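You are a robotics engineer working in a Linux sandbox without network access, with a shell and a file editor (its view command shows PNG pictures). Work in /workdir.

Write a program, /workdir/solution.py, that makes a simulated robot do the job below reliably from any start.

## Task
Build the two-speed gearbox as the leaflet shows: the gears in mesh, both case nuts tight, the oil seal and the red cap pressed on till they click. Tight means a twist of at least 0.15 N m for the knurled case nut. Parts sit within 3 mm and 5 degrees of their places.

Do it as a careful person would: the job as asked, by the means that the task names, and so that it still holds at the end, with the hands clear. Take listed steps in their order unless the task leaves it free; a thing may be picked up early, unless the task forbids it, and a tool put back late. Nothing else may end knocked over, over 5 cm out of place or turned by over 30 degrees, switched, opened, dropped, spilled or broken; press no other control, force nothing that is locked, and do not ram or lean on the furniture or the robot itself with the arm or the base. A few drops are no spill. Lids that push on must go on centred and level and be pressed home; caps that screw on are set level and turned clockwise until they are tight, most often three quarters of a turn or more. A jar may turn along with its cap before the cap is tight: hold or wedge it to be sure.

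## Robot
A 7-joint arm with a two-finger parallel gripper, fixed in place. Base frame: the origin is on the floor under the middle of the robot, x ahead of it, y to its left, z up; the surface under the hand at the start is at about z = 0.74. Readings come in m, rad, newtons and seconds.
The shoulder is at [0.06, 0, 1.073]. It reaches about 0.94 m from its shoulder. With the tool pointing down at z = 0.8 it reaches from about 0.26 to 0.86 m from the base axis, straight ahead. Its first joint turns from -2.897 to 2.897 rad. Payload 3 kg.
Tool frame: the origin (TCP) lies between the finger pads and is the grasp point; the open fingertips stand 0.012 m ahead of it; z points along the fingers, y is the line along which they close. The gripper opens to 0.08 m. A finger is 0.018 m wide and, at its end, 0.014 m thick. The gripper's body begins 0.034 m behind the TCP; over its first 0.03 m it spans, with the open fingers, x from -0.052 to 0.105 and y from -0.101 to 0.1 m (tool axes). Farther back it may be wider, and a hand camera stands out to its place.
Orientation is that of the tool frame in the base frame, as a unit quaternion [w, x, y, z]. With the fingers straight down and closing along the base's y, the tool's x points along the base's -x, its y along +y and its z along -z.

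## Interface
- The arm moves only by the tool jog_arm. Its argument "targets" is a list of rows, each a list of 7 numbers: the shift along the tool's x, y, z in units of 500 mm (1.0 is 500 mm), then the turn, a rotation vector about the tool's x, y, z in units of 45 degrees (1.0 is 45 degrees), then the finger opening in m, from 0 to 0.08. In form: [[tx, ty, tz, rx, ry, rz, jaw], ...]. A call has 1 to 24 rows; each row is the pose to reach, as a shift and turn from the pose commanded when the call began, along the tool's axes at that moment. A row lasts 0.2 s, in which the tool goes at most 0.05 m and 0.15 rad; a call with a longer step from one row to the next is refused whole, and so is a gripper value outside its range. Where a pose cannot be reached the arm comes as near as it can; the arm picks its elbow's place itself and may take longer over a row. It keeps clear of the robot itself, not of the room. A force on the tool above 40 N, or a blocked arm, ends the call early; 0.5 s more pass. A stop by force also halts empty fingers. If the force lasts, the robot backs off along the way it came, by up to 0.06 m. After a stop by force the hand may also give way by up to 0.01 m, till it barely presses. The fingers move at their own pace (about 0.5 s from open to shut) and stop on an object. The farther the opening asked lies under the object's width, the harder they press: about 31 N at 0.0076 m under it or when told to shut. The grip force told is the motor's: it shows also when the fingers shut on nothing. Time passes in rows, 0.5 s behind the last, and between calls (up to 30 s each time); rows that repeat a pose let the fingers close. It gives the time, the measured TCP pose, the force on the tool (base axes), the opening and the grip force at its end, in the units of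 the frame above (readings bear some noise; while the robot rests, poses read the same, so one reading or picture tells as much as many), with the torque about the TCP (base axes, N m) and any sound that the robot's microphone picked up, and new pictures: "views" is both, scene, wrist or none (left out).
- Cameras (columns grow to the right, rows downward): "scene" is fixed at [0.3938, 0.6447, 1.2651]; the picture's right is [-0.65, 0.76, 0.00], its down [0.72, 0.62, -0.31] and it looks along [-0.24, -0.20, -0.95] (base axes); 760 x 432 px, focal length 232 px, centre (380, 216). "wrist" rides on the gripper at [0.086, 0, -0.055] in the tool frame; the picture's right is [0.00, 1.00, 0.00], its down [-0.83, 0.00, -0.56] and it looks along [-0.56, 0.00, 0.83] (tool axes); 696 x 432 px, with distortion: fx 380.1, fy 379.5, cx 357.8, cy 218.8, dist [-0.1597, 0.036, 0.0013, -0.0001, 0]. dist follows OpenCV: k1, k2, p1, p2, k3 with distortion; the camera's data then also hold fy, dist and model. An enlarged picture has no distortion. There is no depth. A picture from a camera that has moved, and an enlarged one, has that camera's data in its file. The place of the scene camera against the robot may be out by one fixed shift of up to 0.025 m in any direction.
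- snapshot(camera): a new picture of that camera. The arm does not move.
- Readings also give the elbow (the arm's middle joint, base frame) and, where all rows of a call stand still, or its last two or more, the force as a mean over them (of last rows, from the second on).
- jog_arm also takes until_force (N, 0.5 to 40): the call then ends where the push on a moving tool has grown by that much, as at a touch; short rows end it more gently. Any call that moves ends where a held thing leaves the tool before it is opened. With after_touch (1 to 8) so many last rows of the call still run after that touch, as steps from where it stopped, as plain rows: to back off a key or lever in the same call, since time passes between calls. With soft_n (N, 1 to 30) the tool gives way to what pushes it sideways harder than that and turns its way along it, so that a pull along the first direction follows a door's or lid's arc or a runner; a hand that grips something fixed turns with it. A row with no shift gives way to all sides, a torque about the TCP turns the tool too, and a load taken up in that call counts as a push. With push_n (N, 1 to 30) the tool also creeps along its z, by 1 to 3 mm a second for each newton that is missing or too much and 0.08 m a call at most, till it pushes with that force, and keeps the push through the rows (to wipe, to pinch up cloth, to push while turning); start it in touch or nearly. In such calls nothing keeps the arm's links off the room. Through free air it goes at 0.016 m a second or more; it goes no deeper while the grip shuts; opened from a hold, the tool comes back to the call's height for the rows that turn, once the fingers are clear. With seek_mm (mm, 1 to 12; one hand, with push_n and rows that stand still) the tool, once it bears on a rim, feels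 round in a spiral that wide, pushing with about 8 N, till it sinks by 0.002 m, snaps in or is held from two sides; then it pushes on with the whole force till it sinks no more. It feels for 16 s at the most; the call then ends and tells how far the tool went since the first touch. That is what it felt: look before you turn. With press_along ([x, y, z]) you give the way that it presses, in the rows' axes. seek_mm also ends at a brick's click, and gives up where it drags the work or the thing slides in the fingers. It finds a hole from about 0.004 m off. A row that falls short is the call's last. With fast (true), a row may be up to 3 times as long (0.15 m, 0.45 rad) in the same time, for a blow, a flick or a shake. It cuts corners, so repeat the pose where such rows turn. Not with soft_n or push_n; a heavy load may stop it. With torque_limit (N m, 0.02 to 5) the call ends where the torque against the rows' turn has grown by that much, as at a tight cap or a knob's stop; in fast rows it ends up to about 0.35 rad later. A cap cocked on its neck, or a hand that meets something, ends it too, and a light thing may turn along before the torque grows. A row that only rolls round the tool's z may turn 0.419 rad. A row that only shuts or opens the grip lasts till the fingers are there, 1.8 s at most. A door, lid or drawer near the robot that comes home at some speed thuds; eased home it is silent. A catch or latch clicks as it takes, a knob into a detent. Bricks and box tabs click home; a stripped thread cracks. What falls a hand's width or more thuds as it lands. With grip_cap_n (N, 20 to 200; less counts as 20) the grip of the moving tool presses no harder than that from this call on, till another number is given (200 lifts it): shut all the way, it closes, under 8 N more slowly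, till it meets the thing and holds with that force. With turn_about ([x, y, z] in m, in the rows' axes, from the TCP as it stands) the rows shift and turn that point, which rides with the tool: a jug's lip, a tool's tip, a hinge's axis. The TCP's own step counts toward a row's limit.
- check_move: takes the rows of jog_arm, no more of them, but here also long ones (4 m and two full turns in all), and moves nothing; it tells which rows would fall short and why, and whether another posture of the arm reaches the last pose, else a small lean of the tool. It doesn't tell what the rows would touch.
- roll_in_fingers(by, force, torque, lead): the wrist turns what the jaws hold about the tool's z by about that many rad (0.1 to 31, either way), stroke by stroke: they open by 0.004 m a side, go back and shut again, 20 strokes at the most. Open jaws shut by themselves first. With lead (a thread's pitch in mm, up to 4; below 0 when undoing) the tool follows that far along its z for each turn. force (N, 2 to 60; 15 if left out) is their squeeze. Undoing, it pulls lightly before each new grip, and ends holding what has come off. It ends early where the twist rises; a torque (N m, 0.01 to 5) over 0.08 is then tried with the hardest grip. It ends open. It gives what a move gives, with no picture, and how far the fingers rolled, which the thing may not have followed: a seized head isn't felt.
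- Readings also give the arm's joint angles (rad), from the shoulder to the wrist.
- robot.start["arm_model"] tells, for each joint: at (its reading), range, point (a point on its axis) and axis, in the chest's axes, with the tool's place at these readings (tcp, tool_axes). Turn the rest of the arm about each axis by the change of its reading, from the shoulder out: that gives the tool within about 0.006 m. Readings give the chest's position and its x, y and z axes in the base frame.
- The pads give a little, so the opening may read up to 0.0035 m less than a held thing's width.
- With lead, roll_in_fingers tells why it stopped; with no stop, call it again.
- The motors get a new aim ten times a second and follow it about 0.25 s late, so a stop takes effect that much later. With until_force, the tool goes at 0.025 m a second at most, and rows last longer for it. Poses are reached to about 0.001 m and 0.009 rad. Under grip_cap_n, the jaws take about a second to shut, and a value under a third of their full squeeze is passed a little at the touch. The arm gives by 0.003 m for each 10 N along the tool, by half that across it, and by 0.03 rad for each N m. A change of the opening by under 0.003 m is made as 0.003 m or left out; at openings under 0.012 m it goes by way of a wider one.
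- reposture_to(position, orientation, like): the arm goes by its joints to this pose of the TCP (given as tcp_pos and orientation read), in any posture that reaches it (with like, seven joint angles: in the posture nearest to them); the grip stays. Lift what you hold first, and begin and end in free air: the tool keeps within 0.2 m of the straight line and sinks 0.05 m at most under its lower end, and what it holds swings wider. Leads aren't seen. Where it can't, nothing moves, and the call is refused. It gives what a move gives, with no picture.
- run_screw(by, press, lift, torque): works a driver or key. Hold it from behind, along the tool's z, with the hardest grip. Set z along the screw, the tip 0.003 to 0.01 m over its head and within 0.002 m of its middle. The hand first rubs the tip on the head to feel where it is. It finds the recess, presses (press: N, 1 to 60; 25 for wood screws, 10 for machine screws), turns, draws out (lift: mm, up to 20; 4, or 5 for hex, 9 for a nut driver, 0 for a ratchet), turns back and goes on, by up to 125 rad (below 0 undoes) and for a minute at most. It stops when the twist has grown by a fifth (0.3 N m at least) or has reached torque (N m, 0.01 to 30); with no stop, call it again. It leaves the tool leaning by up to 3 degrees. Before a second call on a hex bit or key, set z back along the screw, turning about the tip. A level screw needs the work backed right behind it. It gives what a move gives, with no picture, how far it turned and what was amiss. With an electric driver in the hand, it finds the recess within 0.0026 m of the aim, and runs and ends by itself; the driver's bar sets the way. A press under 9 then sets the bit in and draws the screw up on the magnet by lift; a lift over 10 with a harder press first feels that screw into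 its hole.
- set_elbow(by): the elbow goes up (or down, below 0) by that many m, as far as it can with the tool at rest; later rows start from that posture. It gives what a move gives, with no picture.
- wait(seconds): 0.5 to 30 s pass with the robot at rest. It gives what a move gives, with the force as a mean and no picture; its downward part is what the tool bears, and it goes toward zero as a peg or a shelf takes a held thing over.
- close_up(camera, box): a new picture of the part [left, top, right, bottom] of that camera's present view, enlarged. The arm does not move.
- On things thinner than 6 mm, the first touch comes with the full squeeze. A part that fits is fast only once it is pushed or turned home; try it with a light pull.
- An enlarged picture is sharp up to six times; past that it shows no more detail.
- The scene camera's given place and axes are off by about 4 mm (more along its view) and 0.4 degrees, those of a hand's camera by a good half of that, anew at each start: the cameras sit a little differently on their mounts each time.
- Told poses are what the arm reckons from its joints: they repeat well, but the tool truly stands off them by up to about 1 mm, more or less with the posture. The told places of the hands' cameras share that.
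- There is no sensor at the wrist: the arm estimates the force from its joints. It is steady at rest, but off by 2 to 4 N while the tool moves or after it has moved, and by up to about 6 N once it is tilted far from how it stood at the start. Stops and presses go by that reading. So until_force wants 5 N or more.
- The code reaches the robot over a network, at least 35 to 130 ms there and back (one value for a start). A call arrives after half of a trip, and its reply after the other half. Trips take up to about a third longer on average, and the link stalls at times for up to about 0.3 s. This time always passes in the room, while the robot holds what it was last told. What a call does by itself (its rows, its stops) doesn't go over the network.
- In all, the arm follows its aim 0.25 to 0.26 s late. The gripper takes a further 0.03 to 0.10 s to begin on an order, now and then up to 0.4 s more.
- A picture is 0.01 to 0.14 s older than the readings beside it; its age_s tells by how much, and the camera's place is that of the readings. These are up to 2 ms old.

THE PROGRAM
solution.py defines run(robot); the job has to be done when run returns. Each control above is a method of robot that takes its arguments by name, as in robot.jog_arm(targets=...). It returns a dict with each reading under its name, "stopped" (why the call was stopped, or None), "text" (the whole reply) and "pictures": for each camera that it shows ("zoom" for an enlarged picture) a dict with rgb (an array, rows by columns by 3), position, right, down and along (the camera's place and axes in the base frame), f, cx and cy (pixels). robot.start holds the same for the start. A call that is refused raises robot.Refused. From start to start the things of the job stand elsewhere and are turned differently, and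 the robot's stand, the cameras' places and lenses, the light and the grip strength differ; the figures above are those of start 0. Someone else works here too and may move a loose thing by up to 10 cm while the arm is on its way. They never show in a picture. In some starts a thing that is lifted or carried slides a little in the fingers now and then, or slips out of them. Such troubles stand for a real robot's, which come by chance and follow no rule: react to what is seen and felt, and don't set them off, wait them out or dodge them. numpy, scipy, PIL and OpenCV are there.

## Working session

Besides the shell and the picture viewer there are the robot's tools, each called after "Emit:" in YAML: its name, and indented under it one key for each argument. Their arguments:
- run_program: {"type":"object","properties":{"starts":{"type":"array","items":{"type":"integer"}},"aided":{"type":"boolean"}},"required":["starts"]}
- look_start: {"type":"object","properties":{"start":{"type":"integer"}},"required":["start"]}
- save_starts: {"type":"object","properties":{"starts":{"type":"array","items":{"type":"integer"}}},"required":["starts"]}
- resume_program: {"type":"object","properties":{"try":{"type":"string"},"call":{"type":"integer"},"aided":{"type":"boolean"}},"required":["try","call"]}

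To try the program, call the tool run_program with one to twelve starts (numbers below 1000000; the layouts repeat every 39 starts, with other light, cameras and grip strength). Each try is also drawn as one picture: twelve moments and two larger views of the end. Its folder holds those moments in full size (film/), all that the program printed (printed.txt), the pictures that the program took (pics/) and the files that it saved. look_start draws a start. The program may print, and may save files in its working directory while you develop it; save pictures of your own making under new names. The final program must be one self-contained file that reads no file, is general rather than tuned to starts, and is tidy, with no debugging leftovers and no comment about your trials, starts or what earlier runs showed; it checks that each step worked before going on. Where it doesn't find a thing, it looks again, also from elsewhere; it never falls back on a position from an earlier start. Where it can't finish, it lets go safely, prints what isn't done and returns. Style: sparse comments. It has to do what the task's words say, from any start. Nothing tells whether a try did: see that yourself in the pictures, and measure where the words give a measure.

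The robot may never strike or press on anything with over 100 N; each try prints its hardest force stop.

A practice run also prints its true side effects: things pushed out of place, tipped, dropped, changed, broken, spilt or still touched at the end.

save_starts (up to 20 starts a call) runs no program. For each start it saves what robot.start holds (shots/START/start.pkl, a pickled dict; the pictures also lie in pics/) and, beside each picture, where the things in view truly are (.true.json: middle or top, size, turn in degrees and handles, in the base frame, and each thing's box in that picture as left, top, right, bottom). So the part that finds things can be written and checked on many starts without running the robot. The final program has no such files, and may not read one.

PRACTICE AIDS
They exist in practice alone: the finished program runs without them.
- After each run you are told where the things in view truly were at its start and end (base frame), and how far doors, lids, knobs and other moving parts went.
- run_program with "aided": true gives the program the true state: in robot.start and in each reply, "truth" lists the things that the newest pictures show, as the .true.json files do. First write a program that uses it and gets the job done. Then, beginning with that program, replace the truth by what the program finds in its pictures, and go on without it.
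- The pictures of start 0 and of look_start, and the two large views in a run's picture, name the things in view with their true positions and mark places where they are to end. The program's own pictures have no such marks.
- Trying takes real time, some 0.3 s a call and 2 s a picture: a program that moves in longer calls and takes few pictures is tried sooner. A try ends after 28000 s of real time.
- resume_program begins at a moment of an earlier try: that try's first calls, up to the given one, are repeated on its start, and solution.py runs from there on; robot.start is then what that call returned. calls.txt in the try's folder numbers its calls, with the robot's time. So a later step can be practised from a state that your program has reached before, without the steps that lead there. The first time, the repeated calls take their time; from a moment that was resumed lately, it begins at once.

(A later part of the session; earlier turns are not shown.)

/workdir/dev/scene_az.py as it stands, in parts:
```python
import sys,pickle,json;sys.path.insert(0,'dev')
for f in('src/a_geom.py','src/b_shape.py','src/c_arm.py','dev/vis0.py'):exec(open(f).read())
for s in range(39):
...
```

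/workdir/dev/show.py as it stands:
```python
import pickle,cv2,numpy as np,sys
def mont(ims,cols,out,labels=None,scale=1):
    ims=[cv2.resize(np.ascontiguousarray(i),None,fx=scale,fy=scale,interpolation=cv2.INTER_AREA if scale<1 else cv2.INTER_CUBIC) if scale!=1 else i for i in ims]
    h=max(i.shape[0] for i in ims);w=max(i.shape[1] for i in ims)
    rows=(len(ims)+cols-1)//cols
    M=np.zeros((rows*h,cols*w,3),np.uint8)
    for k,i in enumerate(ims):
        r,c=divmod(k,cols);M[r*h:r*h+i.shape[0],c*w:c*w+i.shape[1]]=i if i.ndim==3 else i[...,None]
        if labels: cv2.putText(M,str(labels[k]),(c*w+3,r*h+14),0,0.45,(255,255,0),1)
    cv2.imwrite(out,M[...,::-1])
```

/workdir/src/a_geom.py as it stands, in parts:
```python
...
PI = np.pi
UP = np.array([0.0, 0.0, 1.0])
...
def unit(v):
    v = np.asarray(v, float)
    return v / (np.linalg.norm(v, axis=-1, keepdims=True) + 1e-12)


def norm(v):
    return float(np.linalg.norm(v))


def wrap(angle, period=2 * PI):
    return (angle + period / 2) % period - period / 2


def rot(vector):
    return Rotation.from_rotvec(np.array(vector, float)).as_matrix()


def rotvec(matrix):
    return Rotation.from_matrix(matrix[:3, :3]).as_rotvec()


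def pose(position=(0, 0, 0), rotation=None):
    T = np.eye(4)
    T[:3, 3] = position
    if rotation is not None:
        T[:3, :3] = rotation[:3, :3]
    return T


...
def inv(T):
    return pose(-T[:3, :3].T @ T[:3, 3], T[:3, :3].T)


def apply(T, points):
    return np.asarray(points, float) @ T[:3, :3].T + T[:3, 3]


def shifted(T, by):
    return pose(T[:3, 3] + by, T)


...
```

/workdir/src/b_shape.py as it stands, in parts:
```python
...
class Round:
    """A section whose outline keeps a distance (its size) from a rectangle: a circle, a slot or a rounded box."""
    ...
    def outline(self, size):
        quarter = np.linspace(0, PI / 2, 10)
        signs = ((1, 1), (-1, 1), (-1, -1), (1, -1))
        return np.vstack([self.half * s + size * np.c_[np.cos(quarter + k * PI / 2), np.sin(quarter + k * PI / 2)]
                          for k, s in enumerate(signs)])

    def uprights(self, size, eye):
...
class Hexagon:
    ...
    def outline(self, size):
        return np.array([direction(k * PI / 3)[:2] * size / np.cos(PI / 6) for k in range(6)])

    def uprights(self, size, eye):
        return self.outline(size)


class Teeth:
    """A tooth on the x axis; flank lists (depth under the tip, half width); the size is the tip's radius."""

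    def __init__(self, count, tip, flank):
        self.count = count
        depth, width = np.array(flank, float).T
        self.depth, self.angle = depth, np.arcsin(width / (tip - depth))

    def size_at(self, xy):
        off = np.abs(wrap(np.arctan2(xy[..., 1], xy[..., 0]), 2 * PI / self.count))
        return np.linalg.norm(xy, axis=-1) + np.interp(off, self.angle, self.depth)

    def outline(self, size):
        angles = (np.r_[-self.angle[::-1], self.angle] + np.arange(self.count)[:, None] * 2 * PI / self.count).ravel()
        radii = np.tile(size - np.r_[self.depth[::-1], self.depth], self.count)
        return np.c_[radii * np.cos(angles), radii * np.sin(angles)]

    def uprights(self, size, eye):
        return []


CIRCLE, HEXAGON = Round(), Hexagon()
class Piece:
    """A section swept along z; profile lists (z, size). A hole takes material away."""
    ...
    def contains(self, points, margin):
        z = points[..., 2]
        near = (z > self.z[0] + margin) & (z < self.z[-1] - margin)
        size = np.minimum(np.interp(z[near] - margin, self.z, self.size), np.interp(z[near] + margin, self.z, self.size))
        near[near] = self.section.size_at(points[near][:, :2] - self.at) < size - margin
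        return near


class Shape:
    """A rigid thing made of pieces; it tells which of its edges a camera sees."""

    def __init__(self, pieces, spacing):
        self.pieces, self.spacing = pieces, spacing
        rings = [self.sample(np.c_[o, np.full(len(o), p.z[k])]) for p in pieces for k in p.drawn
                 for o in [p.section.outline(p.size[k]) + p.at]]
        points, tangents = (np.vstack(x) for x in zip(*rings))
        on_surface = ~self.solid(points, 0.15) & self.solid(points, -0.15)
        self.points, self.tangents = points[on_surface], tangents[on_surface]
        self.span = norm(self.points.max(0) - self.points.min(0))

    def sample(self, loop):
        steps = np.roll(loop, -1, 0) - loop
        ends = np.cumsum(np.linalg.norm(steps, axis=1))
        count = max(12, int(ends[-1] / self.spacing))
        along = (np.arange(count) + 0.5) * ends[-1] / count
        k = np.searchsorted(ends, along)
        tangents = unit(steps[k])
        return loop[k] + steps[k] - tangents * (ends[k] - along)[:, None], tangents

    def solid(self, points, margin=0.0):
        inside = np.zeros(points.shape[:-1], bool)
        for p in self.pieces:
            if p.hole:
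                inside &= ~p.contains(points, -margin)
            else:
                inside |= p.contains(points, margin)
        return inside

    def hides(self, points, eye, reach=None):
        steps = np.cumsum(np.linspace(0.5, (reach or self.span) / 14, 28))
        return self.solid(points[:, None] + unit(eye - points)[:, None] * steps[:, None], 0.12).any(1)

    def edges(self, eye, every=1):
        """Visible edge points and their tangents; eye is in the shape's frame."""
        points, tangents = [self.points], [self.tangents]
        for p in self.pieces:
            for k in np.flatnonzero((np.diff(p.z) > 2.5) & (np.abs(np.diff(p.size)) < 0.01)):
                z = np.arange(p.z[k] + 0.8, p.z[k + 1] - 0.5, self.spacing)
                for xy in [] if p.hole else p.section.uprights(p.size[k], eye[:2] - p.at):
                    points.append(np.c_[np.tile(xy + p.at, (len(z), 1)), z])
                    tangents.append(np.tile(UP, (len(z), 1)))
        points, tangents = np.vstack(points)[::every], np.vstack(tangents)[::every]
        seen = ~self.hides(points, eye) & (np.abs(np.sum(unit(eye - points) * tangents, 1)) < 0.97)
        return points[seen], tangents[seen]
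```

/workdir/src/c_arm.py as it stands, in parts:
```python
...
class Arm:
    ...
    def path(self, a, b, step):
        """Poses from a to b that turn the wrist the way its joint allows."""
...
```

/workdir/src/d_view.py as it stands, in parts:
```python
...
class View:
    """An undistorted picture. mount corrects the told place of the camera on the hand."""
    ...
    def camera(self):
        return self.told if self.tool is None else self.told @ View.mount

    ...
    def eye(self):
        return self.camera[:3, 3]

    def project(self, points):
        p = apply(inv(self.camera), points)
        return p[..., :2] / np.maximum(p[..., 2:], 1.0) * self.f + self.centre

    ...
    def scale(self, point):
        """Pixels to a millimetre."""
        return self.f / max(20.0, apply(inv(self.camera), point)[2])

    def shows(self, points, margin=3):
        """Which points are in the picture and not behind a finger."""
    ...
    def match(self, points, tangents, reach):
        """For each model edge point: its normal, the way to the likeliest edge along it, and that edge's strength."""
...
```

View /workdir/runs/010_start0/film.png

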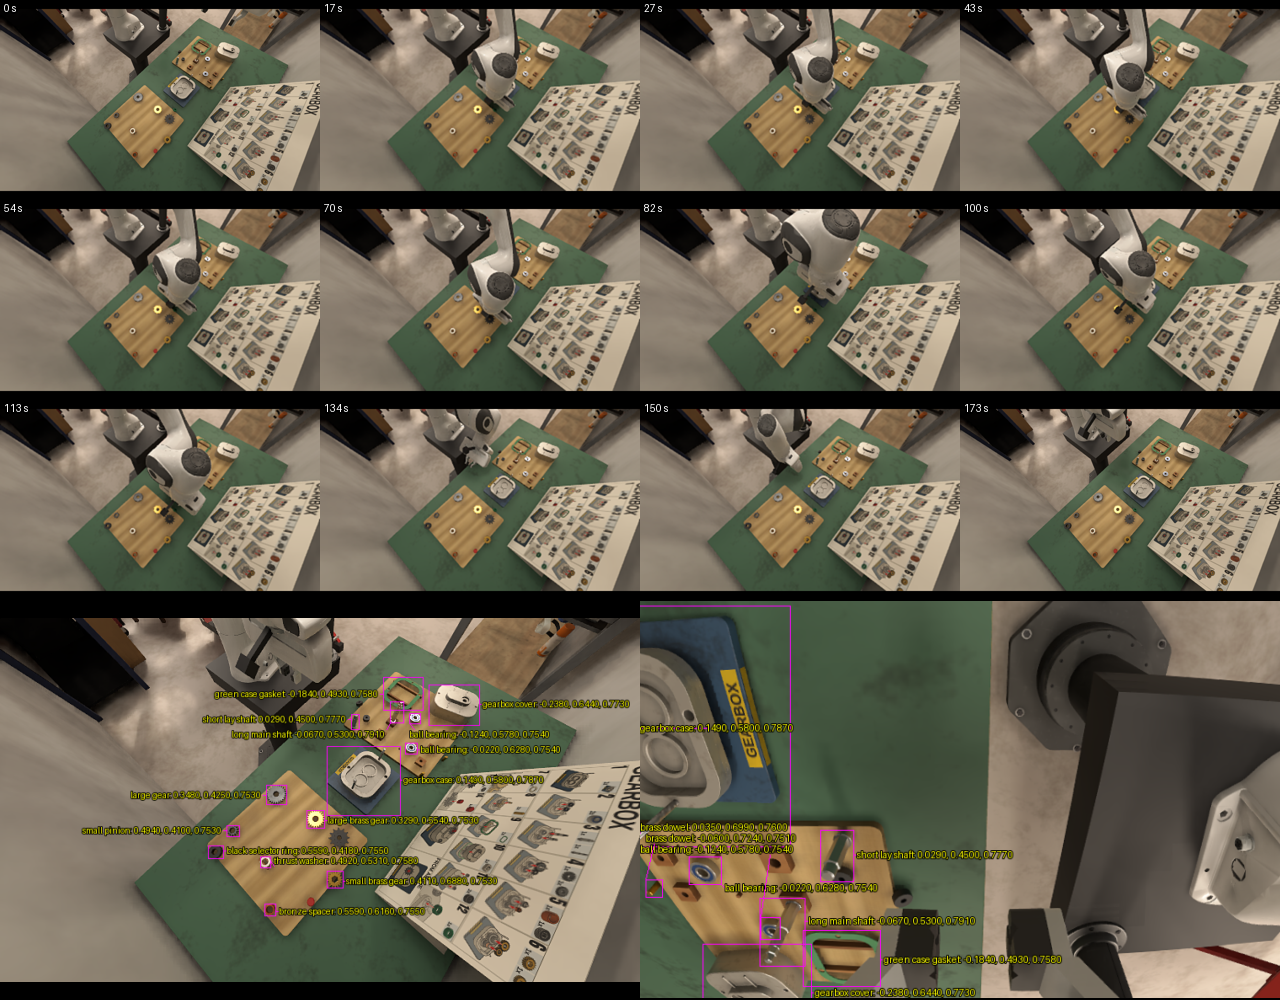

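```bash
cd /workdir && python3 - <<'E'
s=open('src/b_shape.py').read()
i=s.index('class Shape:')
s=s[:i]+'''class Shape:
    """A rigid thing made of pieces; it tells which of its edges a camera sees."""

    def __init__(self, pieces, spacing):
        self.pieces, self.spacing = pieces, spacing
        rings = [self.sample(np.c_[o, np.full(len(o), p.z[k])]) for p in pieces for k in p.drawn
                 for o in [p.section.outline(p.size[k]) + p.at]]
        points, tangents = (np.vstack(x) for x in zip(*rings))
        on_surface = ~self.solid(points, 0.15) & self.solid(points, -0.15)
        self.points, self.tangents = points[on_surface], tangents[on_surface]
        low, high = self.points.min(0), self.points.max(0)
        self.middle, self.height = np.r_[0, 0, low[2] + high[2]] / 2, high[2]
        self.radius = np.linalg.norm(self.points[:, :2], axis=1).max()
        self.extent = np.linalg.norm(self.points - self.middle, axis=1).max()
        scatter = np.random.default_rng(0).uniform(low, high, (1500, 3))
        self.filling = scatter[self.solid(scatter, 0.5)][:80]

    def sample(self, loop):
        steps = np.roll(loop, -1, 0) - loop
        ends = np.cumsum(np.linalg.norm(steps, axis=1))
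        count = max(12, int(ends[-1] / self.spacing))
        along = (np.arange(count) + 0.5) * ends[-1] / count
        k = np.searchsorted(ends, along)
        tangents = unit(steps[k])
        return loop[k] + steps[k] - tangents * (ends[k] - along)[:, None], tangents

    def solid(self, points, margin=0.0):
        inside = np.zeros(points.shape[:-1], bool)
        for p in self.pieces:
            if p.hole:
                inside &= ~p.contains(points, -margin)
            else:
                inside |= p.contains(points, margin)
        return inside

    def hides(self, points, eye):
        rays = unit(eye - points)
        nearest = np.sum((self.middle - points) * rays, 1)
        half = np.sqrt(np.maximum(self.extent ** 2 + nearest ** 2 - np.sum((self.middle - points) ** 2, 1), 0))
        enter, leave = np.maximum(nearest - half, 0.5), nearest + half
        hidden = leave > enter
        ways = enter[hidden, None] + (leave - enter)[hidden, None] * np.linspace(0, 1, 28) ** 1.7
        hidden[hidden] = self.solid(points[hidden, None] + rays[hidden, None] * ways[..., None], 0.12).any(1)
        return hidden

    def edges(self, eye, most=700):
        """Visible edge points and their tangents; eye is in the shape's frame."""
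        points, tangents = [self.points], [self.tangents]
        for p in self.pieces:
            for k in np.flatnonzero((np.diff(p.z) > 2.5) & (np.abs(np.diff(p.size)) < 0.01)):
                z = np.arange(p.z[k] + 0.8, p.z[k + 1] - 0.5, self.spacing / 2)
                for xy in [] if p.hole else p.section.uprights(p.size[k], eye[:2] - p.at):
                    points.append(np.c_[np.tile(xy + p.at, (len(z), 1)), z])
                    tangents.append(np.tile(UP, (len(z), 1)))
        points, tangents = np.vstack(points), np.vstack(tangents)
        some = np.random.default_rng(0).permutation(len(points))[:most]
        points, tangents = points[some], tangents[some]
        seen = ~self.hides(points, eye) & (np.abs(np.sum(unit(eye - points) * tangents, 1)) < 0.97)
        return points[seen], tangents[seen]


def turned(z0, z1, size, lower=0.0, upper=0.0):
    """A straight profile with chamfered ends."""
    return ([(z0, size - lower)] * bool(lower) + [(z0 + abs(lower), size), (z1 - abs(upper), size)]
            + [(z1, size - upper)] * bool(upper))


def bore(z0, z1, size, chamfer, section=CIRCLE, at=(0, 0)):
    return Piece(section, turned(z0, z1, size, -chamfer, -chamfer), at, hole=True)


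def ring(radius, height, chamfer, hole, hole_chamfer):
    return [Piece(CIRCLE, turned(0, height, radius, chamfer, chamfer)), bore(0, height, hole, hole_chamfer)]


def gear(count, hole, section):
    teeth = Teeth(count, count + 2, [(0, 0.3), (2.2, 1.3), (4.3, 1.3)])
    return [Piece(teeth, turned(0, 9, count + 2)), bore(0, 9, hole, 0.8, section)]


def block(half_x, half_y, corner, z0, z1, at=(0, 0), drawn=None):
    return Piece(Round(half_x - corner, half_y - corner), turned(z0, z1, corner), at, drawn=drawn)


'''
open('src/b_shape.py','w').write(s)
s=open('src/d_view.py').read()
s+='''def edge_terms(view, shape, T, reach, blockers=(), most=700):
    """Visible edge points, the pixel gradient along each one's normal, the way to the seen edge, its strength."""
    points, tangents = shape.edges(apply(inv(T), view.eye), most)
    points, tangents = apply(T, points), tangents @ T[:3, :3].T
    shown = view.shows(points)
    for other in blockers:
        shown[shown] = ~other.shape.hides(apply(inv(other.pose), points[shown]), apply(inv(other.pose), view.eye))
    points, tangents = points[shown], tangents[shown]
    if len(points) < 8:
        return np.zeros((0, 3)), np.zeros((0, 3)), np.zeros(0), np.zeros(0)
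    n, ways, strength = view.match(points, tangents, max(2.0, reach * view.scale(points.mean(0))))
    p = apply(inv(view.camera), points)
    gradient = np.c_[n, -np.sum(n * p[:, :2], 1) / p[:, 2]] * (view.f / p[:, 2:])
    return points, gradient @ view.camera[:3, :3].T, ways, strength


def robust_step(rows, ways, weights, cuts, prior, pull):
    step = np.zeros(rows.shape[1])
    for _ in range(6):
        w = weights / (1 + ((ways - rows @ step) / cuts) ** 2)
        step = np.linalg.solve(rows.T @ (rows * w[:, None]) + prior, rows.T @ (w * ways) + prior @ pull)
    return step


def nudged(T, step, about):
    return pose(about + step[:3], rot(step[3:6])) @ shifted(T, -about)


def fit(shape, T, views, reaches, slack=(30, 30, 30, 1, 1, 1), axes=np.eye(3), blockers=()):
    """Draws a shape's edges onto those seen; slack tells how far it may be off T, along and about the axes."""
    start, frame = T, np.kron(np.eye(2), axes[:3, :3])
    prior = frame @ np.diag(1 / np.square(slack)) @ frame.T
    for reach in reaches:
        middle, stack = apply(T, shape.middle), []
        for view in views:
            points, gradient, ways, strength = edge_terms(view, shape, T, reach, blockers)
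            cut = np.full(len(ways), max(0.6, reach * view.scale(middle) / 4))
            stack.append((np.c_[gradient, np.cross(points - middle, gradient)], ways, strength * 60 / (len(ways) + 30) / cut ** 2, cut))
        pull = np.r_[apply(start, shape.middle) - middle, rotvec(start @ inv(T))]
        T = nudged(T, robust_step(*map(np.concatenate, zip(*stack)), prior, pull), middle)
    return T


def support(shape, T, views, blockers=()):
    """The share of a shape's edges that the views bear out."""
    shares = []
    for view in views:
        ways, strength = edge_terms(view, shape, T, 0.9, blockers)[2:]
        shares += list(strength * np.exp(-(ways / max(1.2, 0.4 * view.scale(T[:3, 3]))) ** 2))
    return float(np.sum(shares) / (len(shares) + 8))


def calibrate(shape, T, views):
    """Finds the camera's true place on the hand together with the pose of a thing that stands on the table."""
    slack = np.r_[30, 30, 0.4, 0.002, 0.002, 1, 3, 3, 3, 0.01, 0.01, 0.01, np.full(3 * len(views), 0.25)]
    total = np.zeros(len(slack))
    for reach in (5, 3, 2, 1.2, 0.8, 0.8, 0.6):
        stack = []
        for k, view in enumerate(views):
            points, gradient, ways, strength = edge_terms(view, shape, T, reach, most=2500)
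            own, each = gradient @ view.camera[:3, :3], np.zeros((len(ways), len(views), 3))
            each[:, k] = gradient
            rows = np.c_[gradient, np.cross(points - T[:3, 3], gradient), -own,
                         -np.cross(apply(inv(view.camera), points), own), each.reshape(len(ways), 3 * len(views))]
            cut = np.full(len(ways), max(0.6, reach * view.scale(T[:3, 3]) / 4))
            stack.append((rows, ways, strength * 200 / (len(ways) + 30) / cut ** 2, cut))
        step = robust_step(*map(np.concatenate, zip(*stack)), np.diag(slack ** -2.0), -total)
        total[:12] += step[:12]
        T = nudged(T, step, T[:3, 3])
        View.mount = View.mount @ pose(step[6:9], rot(step[9:12]))
    return T


'''
open('src/d_view.py','w').write(s)
E
cat > src/c2_parts.py <<'E'
# ---------------------------------------------------------------- the things of the job

TABLE, BOARD = 740.0, 749.0
MAIN, LAY = (-19.5, 0), (19.5, 0)
STUDS, DOWEL_HOLES = ((58, 0), (-58, 0)), ((18, -46), (-28, 46))
OUTLINE = Round(32, 20)
SHAFT_FOOT = [Piece(CIRCLE, turned(0, 9, 6, 1)), Piece(CIRCLE, turned(9, 11, 9, 0.4, 0.4)),
              Piece(HEXAGON, [(11, 6.5), (42.7, 6.5), (44.5, 5.2)], drawn=[0, 1])]

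SHAPES = {
    "case": Shape([block(80, 75, 9, 4, 12, drawn=[1]), block(42, 6.5, 0.1, 11, 12.1, (0, -66), drawn=[1]),
                   Piece(Round(31.4, 19.4), turned(27.5, 44, 32.9, 0, 0.5)),
                   Piece(Round(31.1, 19.1), turned(30, 44, 20.9, 0, -0.5), hole=True),
                   *[Piece(CIRCLE, turned(30, 35, 20.45, 0, 0.4), at) for at in (MAIN, LAY)],
                   *[Piece(CIRCLE, turned(30, 35, 16.2, 0, -0.95), at, hole=True) for at in (MAIN, LAY)],
                   *[Piece(CIRCLE, turned(34, 44, 4.15, 0, -0.8), at, hole=True) for at in DOWEL_HOLES],
                   *[Piece(CIRCLE, turned(44, 95, 3, 0, 1), at) for at in STUDS]], 2.0),
    "bearing": Shape(ring(16, 10, 0.65, 6.2, 0.9) + [Piece(CIRCLE, turned(0, 10, r)) for r in (13.1, 8.9)]
                     + [bore(0, 10, 6.2, 0.9)], 1.0),
    "lay shaft": Shape(SHAFT_FOOT + [Piece(CIRCLE, turned(43, 57, 6, 0, 1.4), drawn=[1, 2])], 1.0),
    "main shaft": Shape(SHAFT_FOOT + [Piece(CIRCLE, turned(43, 66.9, 6, 0, 0.6), drawn=[1, 2]),
                                      Piece(HEXAGON, [(66.9, 5), (74.4, 5), (75.8, 3.5)], drawn=[0, 1]),
                                      Piece(CIRCLE, turned(75, 82, 4, 0, 1), drawn=[1, 2])], 1.0),
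    "large gear": Shape(gear(26, 7.8, CIRCLE), 0.8),
    "pinion": Shape(gear(13, 6.75, HEXAGON), 0.8),
    "large brass gear": Shape(gear(22, 7.8, CIRCLE), 0.8),
    "small brass gear": Shape(gear(17, 6.75, HEXAGON), 0.8),
    "selector ring": Shape([Piece(CIRCLE, turned(0, 3.6, 16, 0.4, 0.4)), Piece(CIRCLE, turned(3.6, 8.4, 12.5)),
                            Piece(CIRCLE, turned(8.4, 12, 16, 0.4, 0.4)), bore(0, 12, 6.75, 0.8, HEXAGON)], 1.0),
    "spacer": Shape(ring(11, 12, 0.45, 7.8, 0.7), 1.0),
    "washer": Shape(ring(13, 2, 0, 7.8, 0), 1.0),
    "dowel": Shape([Piece(CIRCLE, turned(0, 22, 4, 0.8, 0.8))], 0.7),
    "gasket": Shape([Piece(OUTLINE, turned(0, 1.5, 32)), bore(0, 1.5, 20, 0, OUTLINE),
                     *[bore(0, 1.5, 3.6, 0, at=at) for at in STUDS], *[bore(0, 1.5, 4.5, 0, at=at) for at in DOWEL_HOLES]], 1.5),
    "cover": Shape([Piece(OUTLINE, turned(0, 36, 32, 0, 1)), Piece(Round(19.5), turned(36, 47, 17, 0, 0.9)),
                    Piece(CIRCLE, turned(42, 47, 11.2, 0, -0.8), MAIN, hole=True), bore(25, 42, 6.3, 0, at=MAIN),
                    *[bore(0, 36, 3.3, 0.5, at=at) for at in STUDS]], 1.5),
    "nut": Shape(ring(11, 13, 0.6, 3.3, 0.6), 1.0),
    "seal": Shape(ring(11, 8, 0.7, 6.3, 0.5), 1.0),
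    "sprocket": Shape([Piece(Teeth(12, 26.5, [(0, 1.4), (4, 2.4), (5.8, 3.5), (6.5, 5.1)], 0.5), turned(2, 6, 26.5)),
                       Piece(CIRCLE, turned(0, 8, 12.5, 0.5, 0.5)), bore(0, 8, 5.25, 0.8, HEXAGON)], 0.8),
    "cap": Shape([Piece(CIRCLE, turned(0, 12.4, 9, 0, 1.6)), bore(-1, 9, 4, 0)], 1.0),
}


class Thing:
    def __init__(self, name, T):
        self.name, self.shape, self.pose = name, SHAPES[name], T

    @property
    def middle(self):
        return apply(self.pose, self.shape.middle)


E
python3 - <<'E'
s=open('/workdir/src/b_shape.py').read()
s=s.replace('''    """A tooth on the x axis; flank lists (depth under the tip, half width); the size is the tip's radius."""

    def __init__(self, count, tip, flank):
        self.count = count
''','''    """flank lists (depth under the tip, half width); the first tooth is phase pitches off x; the size is the tip's radius."""

    def __init__(self, count, tip, flank, phase=0.0):
        self.count, self.first = count, phase * 2 * PI / count
''').replace("wrap(np.arctan2(xy[..., 1], xy[..., 0]), 2 * PI / self.count)","wrap(np.arctan2(xy[..., 1], xy[..., 0]) - self.first, 2 * PI / self.count)").replace("angles = (np.r_[-self.angle[::-1], self.angle] + np.arange(self.count)[:, None] * 2 * PI / self.count).ravel()","angles = (np.r_[-self.angle[::-1], self.angle] + self.first + np.arange(self.count)[:, None] * 2 * PI / self.count).ravel()")
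open('/workdir/src/b_shape.py','w').write(s)
E
mv src/c_arm.py src/d_arm.py; mv src/d_view.py src/e_view.py; mv src/c2_parts.py src/c_parts.py
cat > dev/lib.py <<'E'
import sys,pickle,glob,json,time; sys.path.insert(0,'/workdir/dev')
from show import mont
for _f in sorted(glob.glob('/workdir/src/*.py')): exec(compile(open(_f).read(),_f,'exec'))
np.set_printoptions(precision=2,suppress=True,linewidth=170)
def draw(v,items,k=1,crop=None,most=1500):
    im=cv2.resize(v.rgb,None,fx=k,fy=k,interpolation=cv2.INTER_CUBIC).copy()
    for sh,T in items:
        p,_=sh.edges(apply(inv(T),v.eye),most);p=apply(T,p);p=p[v.shows(p)]
        for u in np.round((v.project(p)+.5)*k-.5).astype(int): im[u[1],u[0]]=(255,0,255)
    if crop is not None:
        c=(v.project(crop[0])+.5)*k;r=crop[1]*v.scale(crop[0])*k
        im=cv2.resize(cv2.getRectSubPix(im,(int(2*r),int(2*r)),tuple(map(float,c))),(crop[2],crop[2]),interpolation=cv2.INTER_AREA)
    return im
def truth(s):
    T=[]
    for c in('scene','wrist'):
        for t in json.load(open(f'/workdir/shots/{s%39}/pics/000_{c}.true.json'))['things']:
            if not any(u['name']==t['name'] and u['centre']==t['centre'] for u in T): T.append(t)
    return T
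E
cat > /tmp/s.py <<'E'
exec(open('dev/lib.py').read())
out={}
for s in (0,1,2,9):
    L=pickle.load(open(f'runs/009_start{s}/survey.pkl','rb'));View.mount=np.eye(4)
    V=[View(l['pic'],l['tool']) for l in L];t=truth(s)[0]
    T=pose(np.r_[np.array(t['centre'][:2])*1000,740],rot([0,0,np.radians(t['yaw'])]))
    t0=time.time();T=calibrate(SHAPES['case'],T,V[2:6])
    print(s,T[:3,3],np.degrees(rotvec(T)),View.mount[:3,3],np.degrees(rotvec(View.mount)),round(time.time()-t0,1),[round(support(SHAPES['case'],T,[v]),2) for v in V[:6]])
    for v in V[2:6]: print('    ',(fit(SHAPES['case'],T,[v],(2,1,.7),(5,5,1,.003,.003,.1))-T)[:3,3],end='')
    print();out[s]=(T,View.mount)
pickle.dump(out,open('dev/cal.pkl','wb'))
E
python3 /tmp/s.py
```

```text
0 [148.81 579.54 740.02] [ 0.   -0.01 -1.73] [-1.05 -1.94  1.41] [ 0.15 -0.1   0.06] 0.7 [0.7, 0.66, 0.69, 0.68, 0.65, 0.61]
     [-0.01 -0.04 -0.25]     [0.01 0.   0.14]     [ 0.09 -0.08  0.22]     [ 0.06  0.08 -0.04]
1 [447.07 367.42 740.08] [  -0.07    0.09 -113.45] [-0.36 -1.35  6.01] [-0.01  0.08 -0.15] 0.7 [0.65, 0.7, 0.74, 0.64, 0.64, 0.64]
     [-0.01 -0.04  0.06]     [-0.05 -0.02 -0.3 ]     [-0.04  0.02  0.22]     [-0.01 -0.09 -0.08]
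2 [571.36 283.37 739.84] [ -0.15  -0.06 -45.13] [ 0.17 -0.07  1.01] [0.11 0.01 0.17] 0.6 [0.67, 0.64, 0.65, 0.61, 0.58, 0.58]
     [ 0.15  0.07 -0.5 ]     [ 0.06 -0.04  0.19]     [-0.07 -0.36  0.06]     [-0.01  0.13  0.09]
9 [209.69 633.87 739.85] [-0.12  0.19 -8.61] [ 0.6  -2.31 -0.69] [ 0.25 -0.1   0.31] 0.7 [0.39, 0.58, 0.54, 0.54, 0.49, 0.5]
     [-0.48  0.17 -0.41]     [ 0.02 -0.29 -0.32]     [0.52 0.19 0.54]     [ 0.26 -0.15  0.2 ]
```

```bash
cd /workdir && cat > /tmp/s.py <<'E'
exec(open('dev/lib.py').read())
s=9
L=pickle.load(open(f'runs/009_start{s}/survey.pkl','rb'));T,View.mount=pickle.load(open('dev/cal.pkl','rb'))[s]
V=[View(l['pic'],l['tool']) for l in L]
mont([draw(v,[(SHAPES['case'],T)],2,(apply(T,[0,0,40]),88,760)) for v in V[2:6]],2,'v/m1.png')
E
python3 /tmp/s.py
```

```text
(no output)
```

View /workdir/v/m1.png

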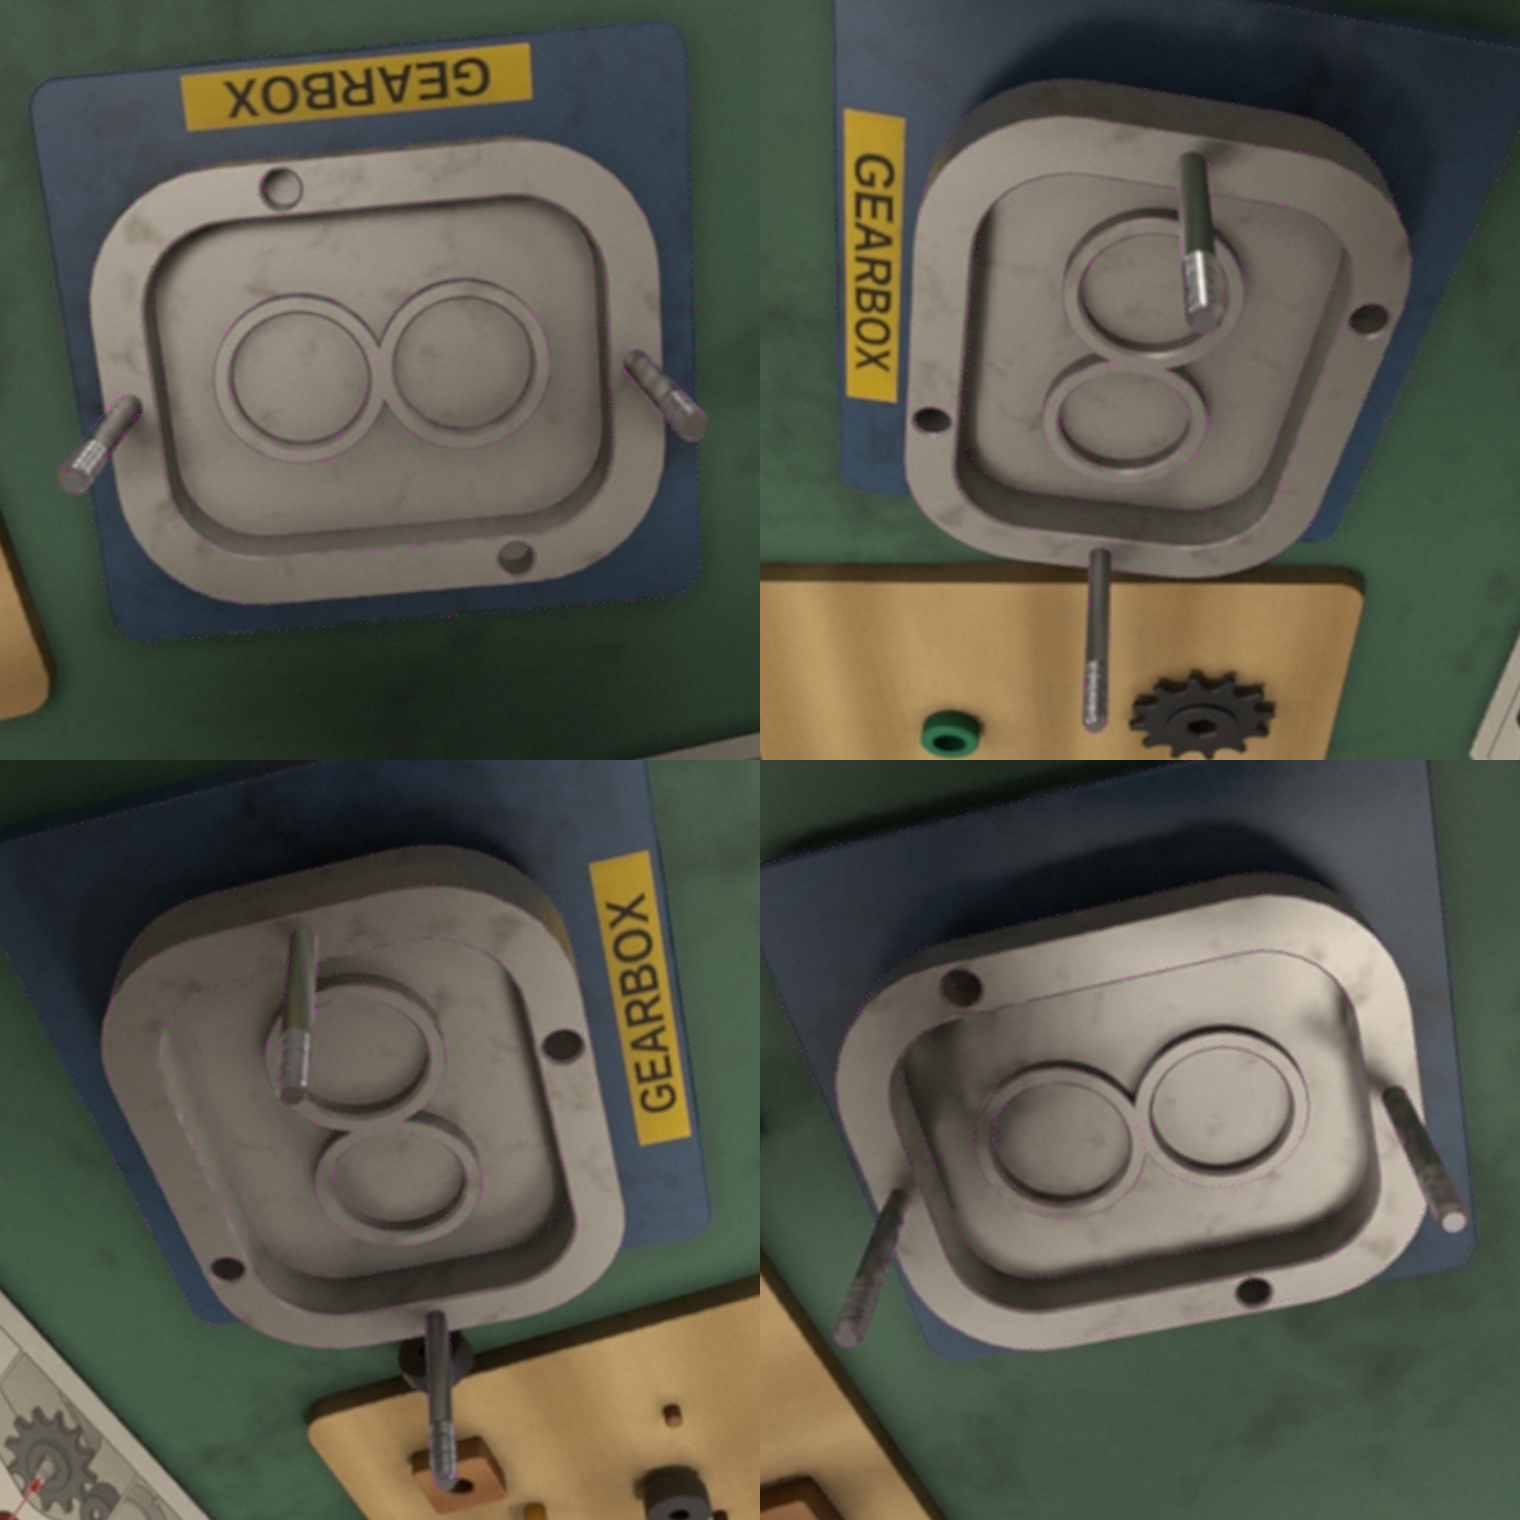

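```bash
cd /workdir && cat > /tmp/s.py <<'E'
exec(open('dev/lib.py').read())
def mosaic(V,F,half,k,z):
    g=(np.arange(int(2*half*k))+.5)/k-half;X,Y=np.meshgrid(g,-g);P=apply(F,np.dstack([X,Y,X*0]));P[...,2]=z
    best=np.full(X.shape,1e9);im=np.zeros(X.shape+(3,),np.uint8)
    for v in V:
        c=np.linalg.norm(P[...,:2]-v.eye[:2],axis=-1)+1e9*~v.shows(P);m=c<best;best[m]=c[m];im[m]=v.sample(v.rgb,v.project(P))[m]
    return im
ims=[]
for s in(0,):
    L=pickle.load(open(f'runs/009_start{s}/survey.pkl','rb'));T,View.mount=pickle.load(open('dev/cal.pkl','rb'))[s]
    V=[View(l['pic'],l['tool']) for l in L][6:]
    for c in((-110,570),(440,550)):
        im=mosaic(V,pose((*c,0)),190,2.4,749)
        for q in range(-150,151,50):
            u=int((q+190)*2.4);cv2.line(im,(u,0),(u,12),(255,255,0));cv2.line(im,(0,u),(12,u),(255,255,0))
        ims.append(im)
mont(ims,2,'v/m1.png')
E
python3 /tmp/s.py
```

```text
(no output)
```

View /workdir/v/m1.png

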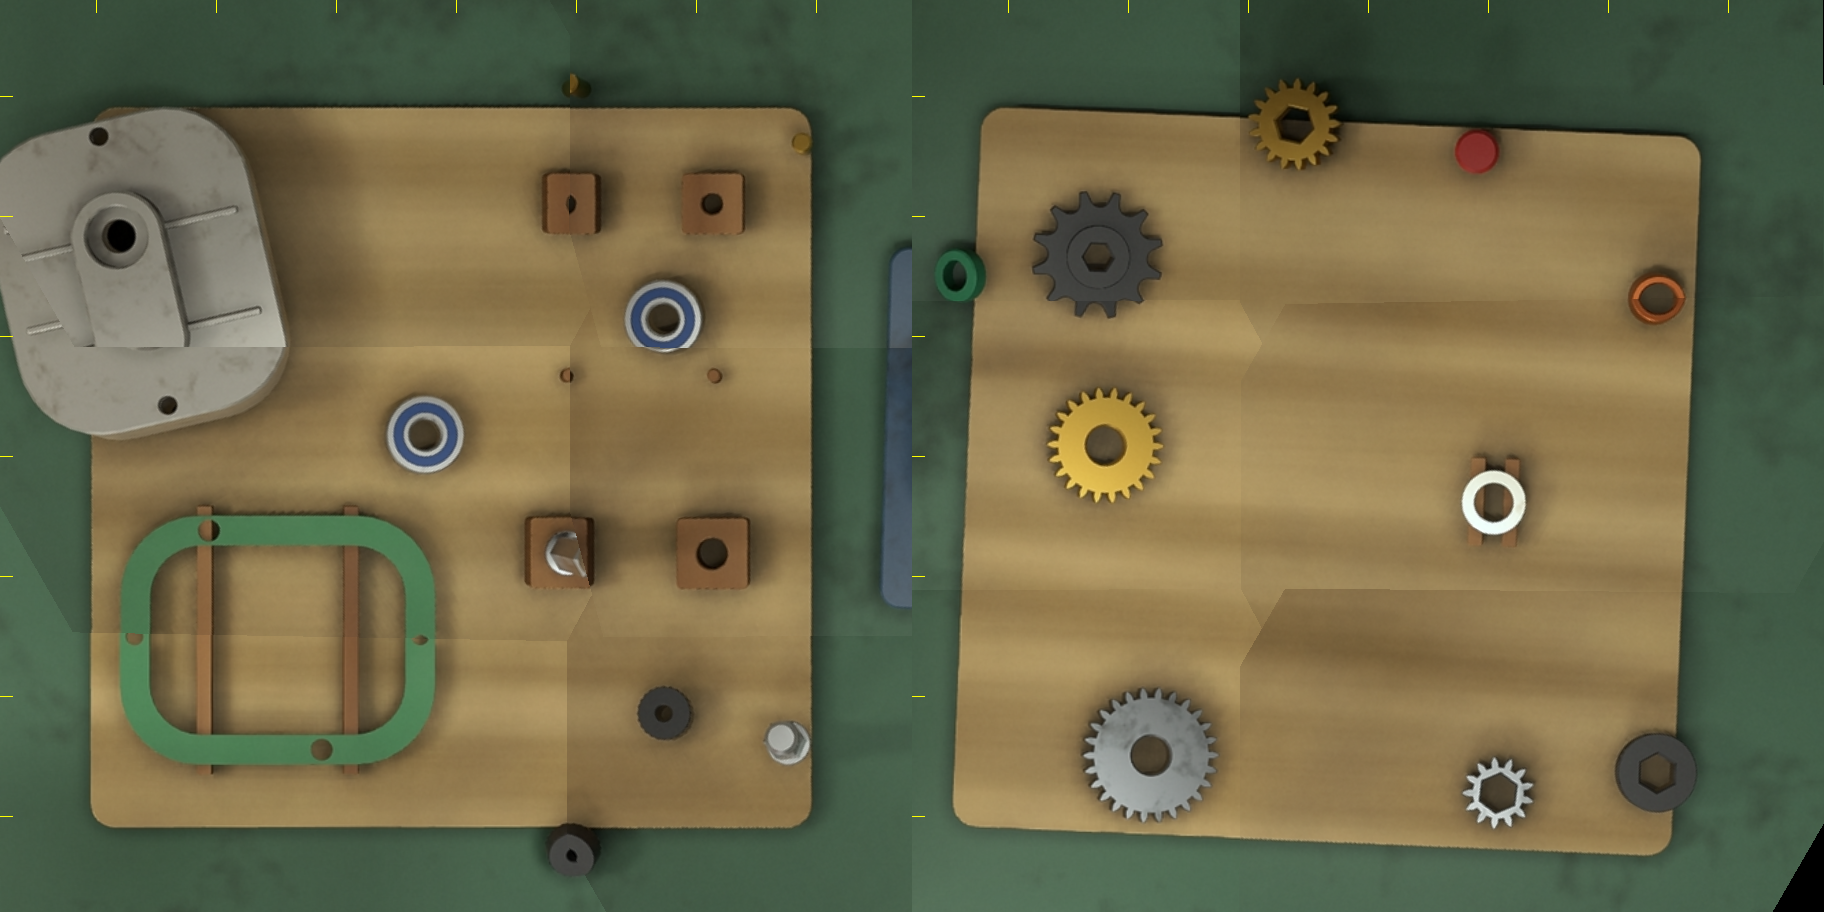

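```bash
cd /workdir && cat > /tmp/s.py <<'E'
exec(open('dev/lib.py').read())
N={'gearbox case':'case','ball bearing':'bearing','long main shaft':'main shaft','short lay shaft':'lay shaft','small pinion':'pinion','black selector ring':'selector ring','bronze spacer':'spacer','thrust washer':'washer','brass dowel':'dowel','green case gasket':'gasket','gearbox cover':'cover','chain sprocket':'sprocket','knurled case nut':'nut','green oil seal':'seal'}
import collections
for s in (0,1,2,9):
    L=pickle.load(open(f'runs/009_start{s}/survey.pkl','rb'));C,View.mount=pickle.load(open('dev/cal.pkl','rb'))[s]
    V=[View(l['pic'],l['tool']) for l in L]
    D=collections.defaultdict(list)
    for t in truth(s):
        n=N.get(t['name'],t['name'])
        if t['tilt']>1 or n in('case','main shaft','pinion','small brass gear','large brass gear','selector ring') and 0: continue
        sh=SHAPES[n];T=pose(np.array(t['centre'])*1000-sh.middle,rot([0,0,np.radians(t['yaw'])]))
        P=apply(T,sh.filling)
        for v in V[6:]:
            m=v.shows(P)
            if m.all(): D[n].append(v.sample(v.log,v.project(P)))
    for v in V[6:]:
        q=v.log[::9,::9].reshape(-1,3);a=q[:,0]-q[:,1];b=q[:,2]-q[:,1]
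        D['wood'].append(q[(a>.08)&(b<-.3)]);D['table'].append(q[(a<-.2)&(b<-.08)])
    print('start',s)
    for n in('wood','table','large gear','lay shaft','washer','cover','large brass gear','dowel','spacer','selector ring','gasket','bearing'):
        if not D[n]: continue
        q=np.vstack(D[n]);f=np.c_[q[:,0]-q[:,1],q[:,2]-q[:,1],q[:,1]]
        print('  %-17s'%n,*[np.percentile(f[:,k],[10,50,90]) for k in range(3)])
E
python3 /tmp/s.py
```

```text
start 0
  wood              [0.14 0.16 0.18] [-0.42 -0.38 -0.35] [4.62 4.88 5.02]
  table             [-0.29 -0.26 -0.23] [-0.24 -0.22 -0.2 ] [4.39 4.6  4.76]
  large gear        [-0.04 -0.03 -0.01] [-0.04 -0.02 -0.01] [4.78 4.98 5.21]
  lay shaft         [-0.06 -0.01  0.12] [-0.27 -0.07  0.  ] [4.48 4.79 5.55]
  washer            [-0.05 -0.02  0.05] [-0.14 -0.07 -0.02] [4.6  5.5  5.58]
  cover             [0.02 0.03 0.03] [-0.11 -0.1  -0.09] [4.8  4.96 5.08]
  large brass gear  [0.08 0.19 0.24] [-0.79 -0.77 -0.59] [4.52 5.13 5.38]
  dowel             [0.14 0.23 0.31] [-0.83 -0.77 -0.59] [4.24 4.53 4.8 ]
  spacer            [0.47 0.53 0.6 ] [-0.75 -0.56 -0.5 ] [3.98 4.36 4.71]
  selector ring     [-0.01 -0.    0.01] [-0.06 -0.04 -0.03] [4.35 4.39 4.42]
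  gasket            [-0.44 -0.42 -0.39] [-0.36 -0.35 -0.34] [4.85 4.93 4.99]
  bearing           [-0.24 -0.05  0.03] [-0.08  0.04  0.34] [4.33 4.72 5.32]
start 1
  wood              [0.15 0.16 0.19] [-0.35 -0.32 -0.3 ] [4.58 4.92 5.1 ]
  table             [-0.29 -0.26 -0.22] [-0.17 -0.14 -0.12] [4.42 4.67 4.88]
  large gear        [-0.02 -0.02  0.05] [-0.06  0.04  0.04] [4.38 5.16 5.37]
  lay shaft         [-0.06  0.01  0.09] [-0.13 -0.02  0.02] [4.37 4.89 5.12]
  washer            [-0.    0.02  0.06] [-0.08 -0.04  0.  ] [4.48 5.44 5.59]
  large brass gear  [-0.    0.19  0.21] [-0.72 -0.59 -0.05] [4.97 5.18 5.58]
  spacer            [0.46 0.56 0.66] [-0.65 -0.51 -0.39] [3.4  4.12 4.91]
  gasket            [-0.45 -0.42 -0.4 ] [-0.28 -0.27 -0.26] [4.78 4.95 4.97]
  bearing           [-0.23 -0.05  0.02] [-0.02  0.12  0.41] [4.41 4.91 5.45]
start 2
  wood              [0.2  0.21 0.23] [-0.44 -0.41 -0.38] [4.29 4.6  4.79]
  table             [-0.24 -0.22 -0.2 ] [-0.27 -0.26 -0.24] [4.14 4.36 4.53]
  large gear        [0.02 0.03 0.08] [-0.16 -0.07 -0.06] [4.08 4.52 4.72]
  lay shaft         [0.01 0.02 0.08] [-0.18 -0.04 -0.02] [4.4  5.19 5.53]
  washer            [0.08 0.09 0.12] [-0.21 -0.17 -0.15] [4.22 4.31 4.82]
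  cover             [0.06 0.07 0.08] [-0.14 -0.13 -0.12] [4.57 4.76 4.9 ]
  dowel             [0.15 0.28 0.38] [-0.95 -0.79 -0.64] [3.95 4.22 4.68]
  spacer            [0.5  0.56 0.63] [-0.71 -0.57 -0.53] [3.66 4.35 4.92]
  gasket            [-0.38 -0.36 -0.33] [-0.38 -0.37 -0.36] [4.45 4.6  4.73]
  bearing           [-0.14  0.01  0.06] [-0.11 -0.01  0.27] [4.39 4.85 5.44]
start 9
  wood              [0.17 0.19 0.22] [-0.4  -0.36 -0.33] [4.56 4.9  5.07]
  table             [-0.26 -0.23 -0.21] [-0.23 -0.21 -0.19] [4.3  4.58 4.78]
  large gear        [0.01 0.01 0.04] [-0.09 -0.02 -0.01] [4.78 5.26 5.5 ]
  lay shaft         [-0.03  0.05  0.15] [-0.28 -0.13 -0.06] [4.36 4.54 4.72]
  washer            [0.   0.06 0.17] [-0.26 -0.11 -0.  ] [4.44 5.16 5.59]
  large brass gear  [0.21 0.24 0.26] [-0.77 -0.75 -0.64] [4.45 4.66 5.33]
  spacer            [0.29 0.53 0.62] [-0.65 -0.51 -0.36] [3.94 4.31 4.85]
  selector ring     [0.03 0.04 0.11] [-0.14 -0.04 -0.03] [4.21 4.42 4.59]
  gasket            [-0.4  -0.38 -0.27] [-0.35 -0.33 -0.32] [4.88 4.99 5.04]
```

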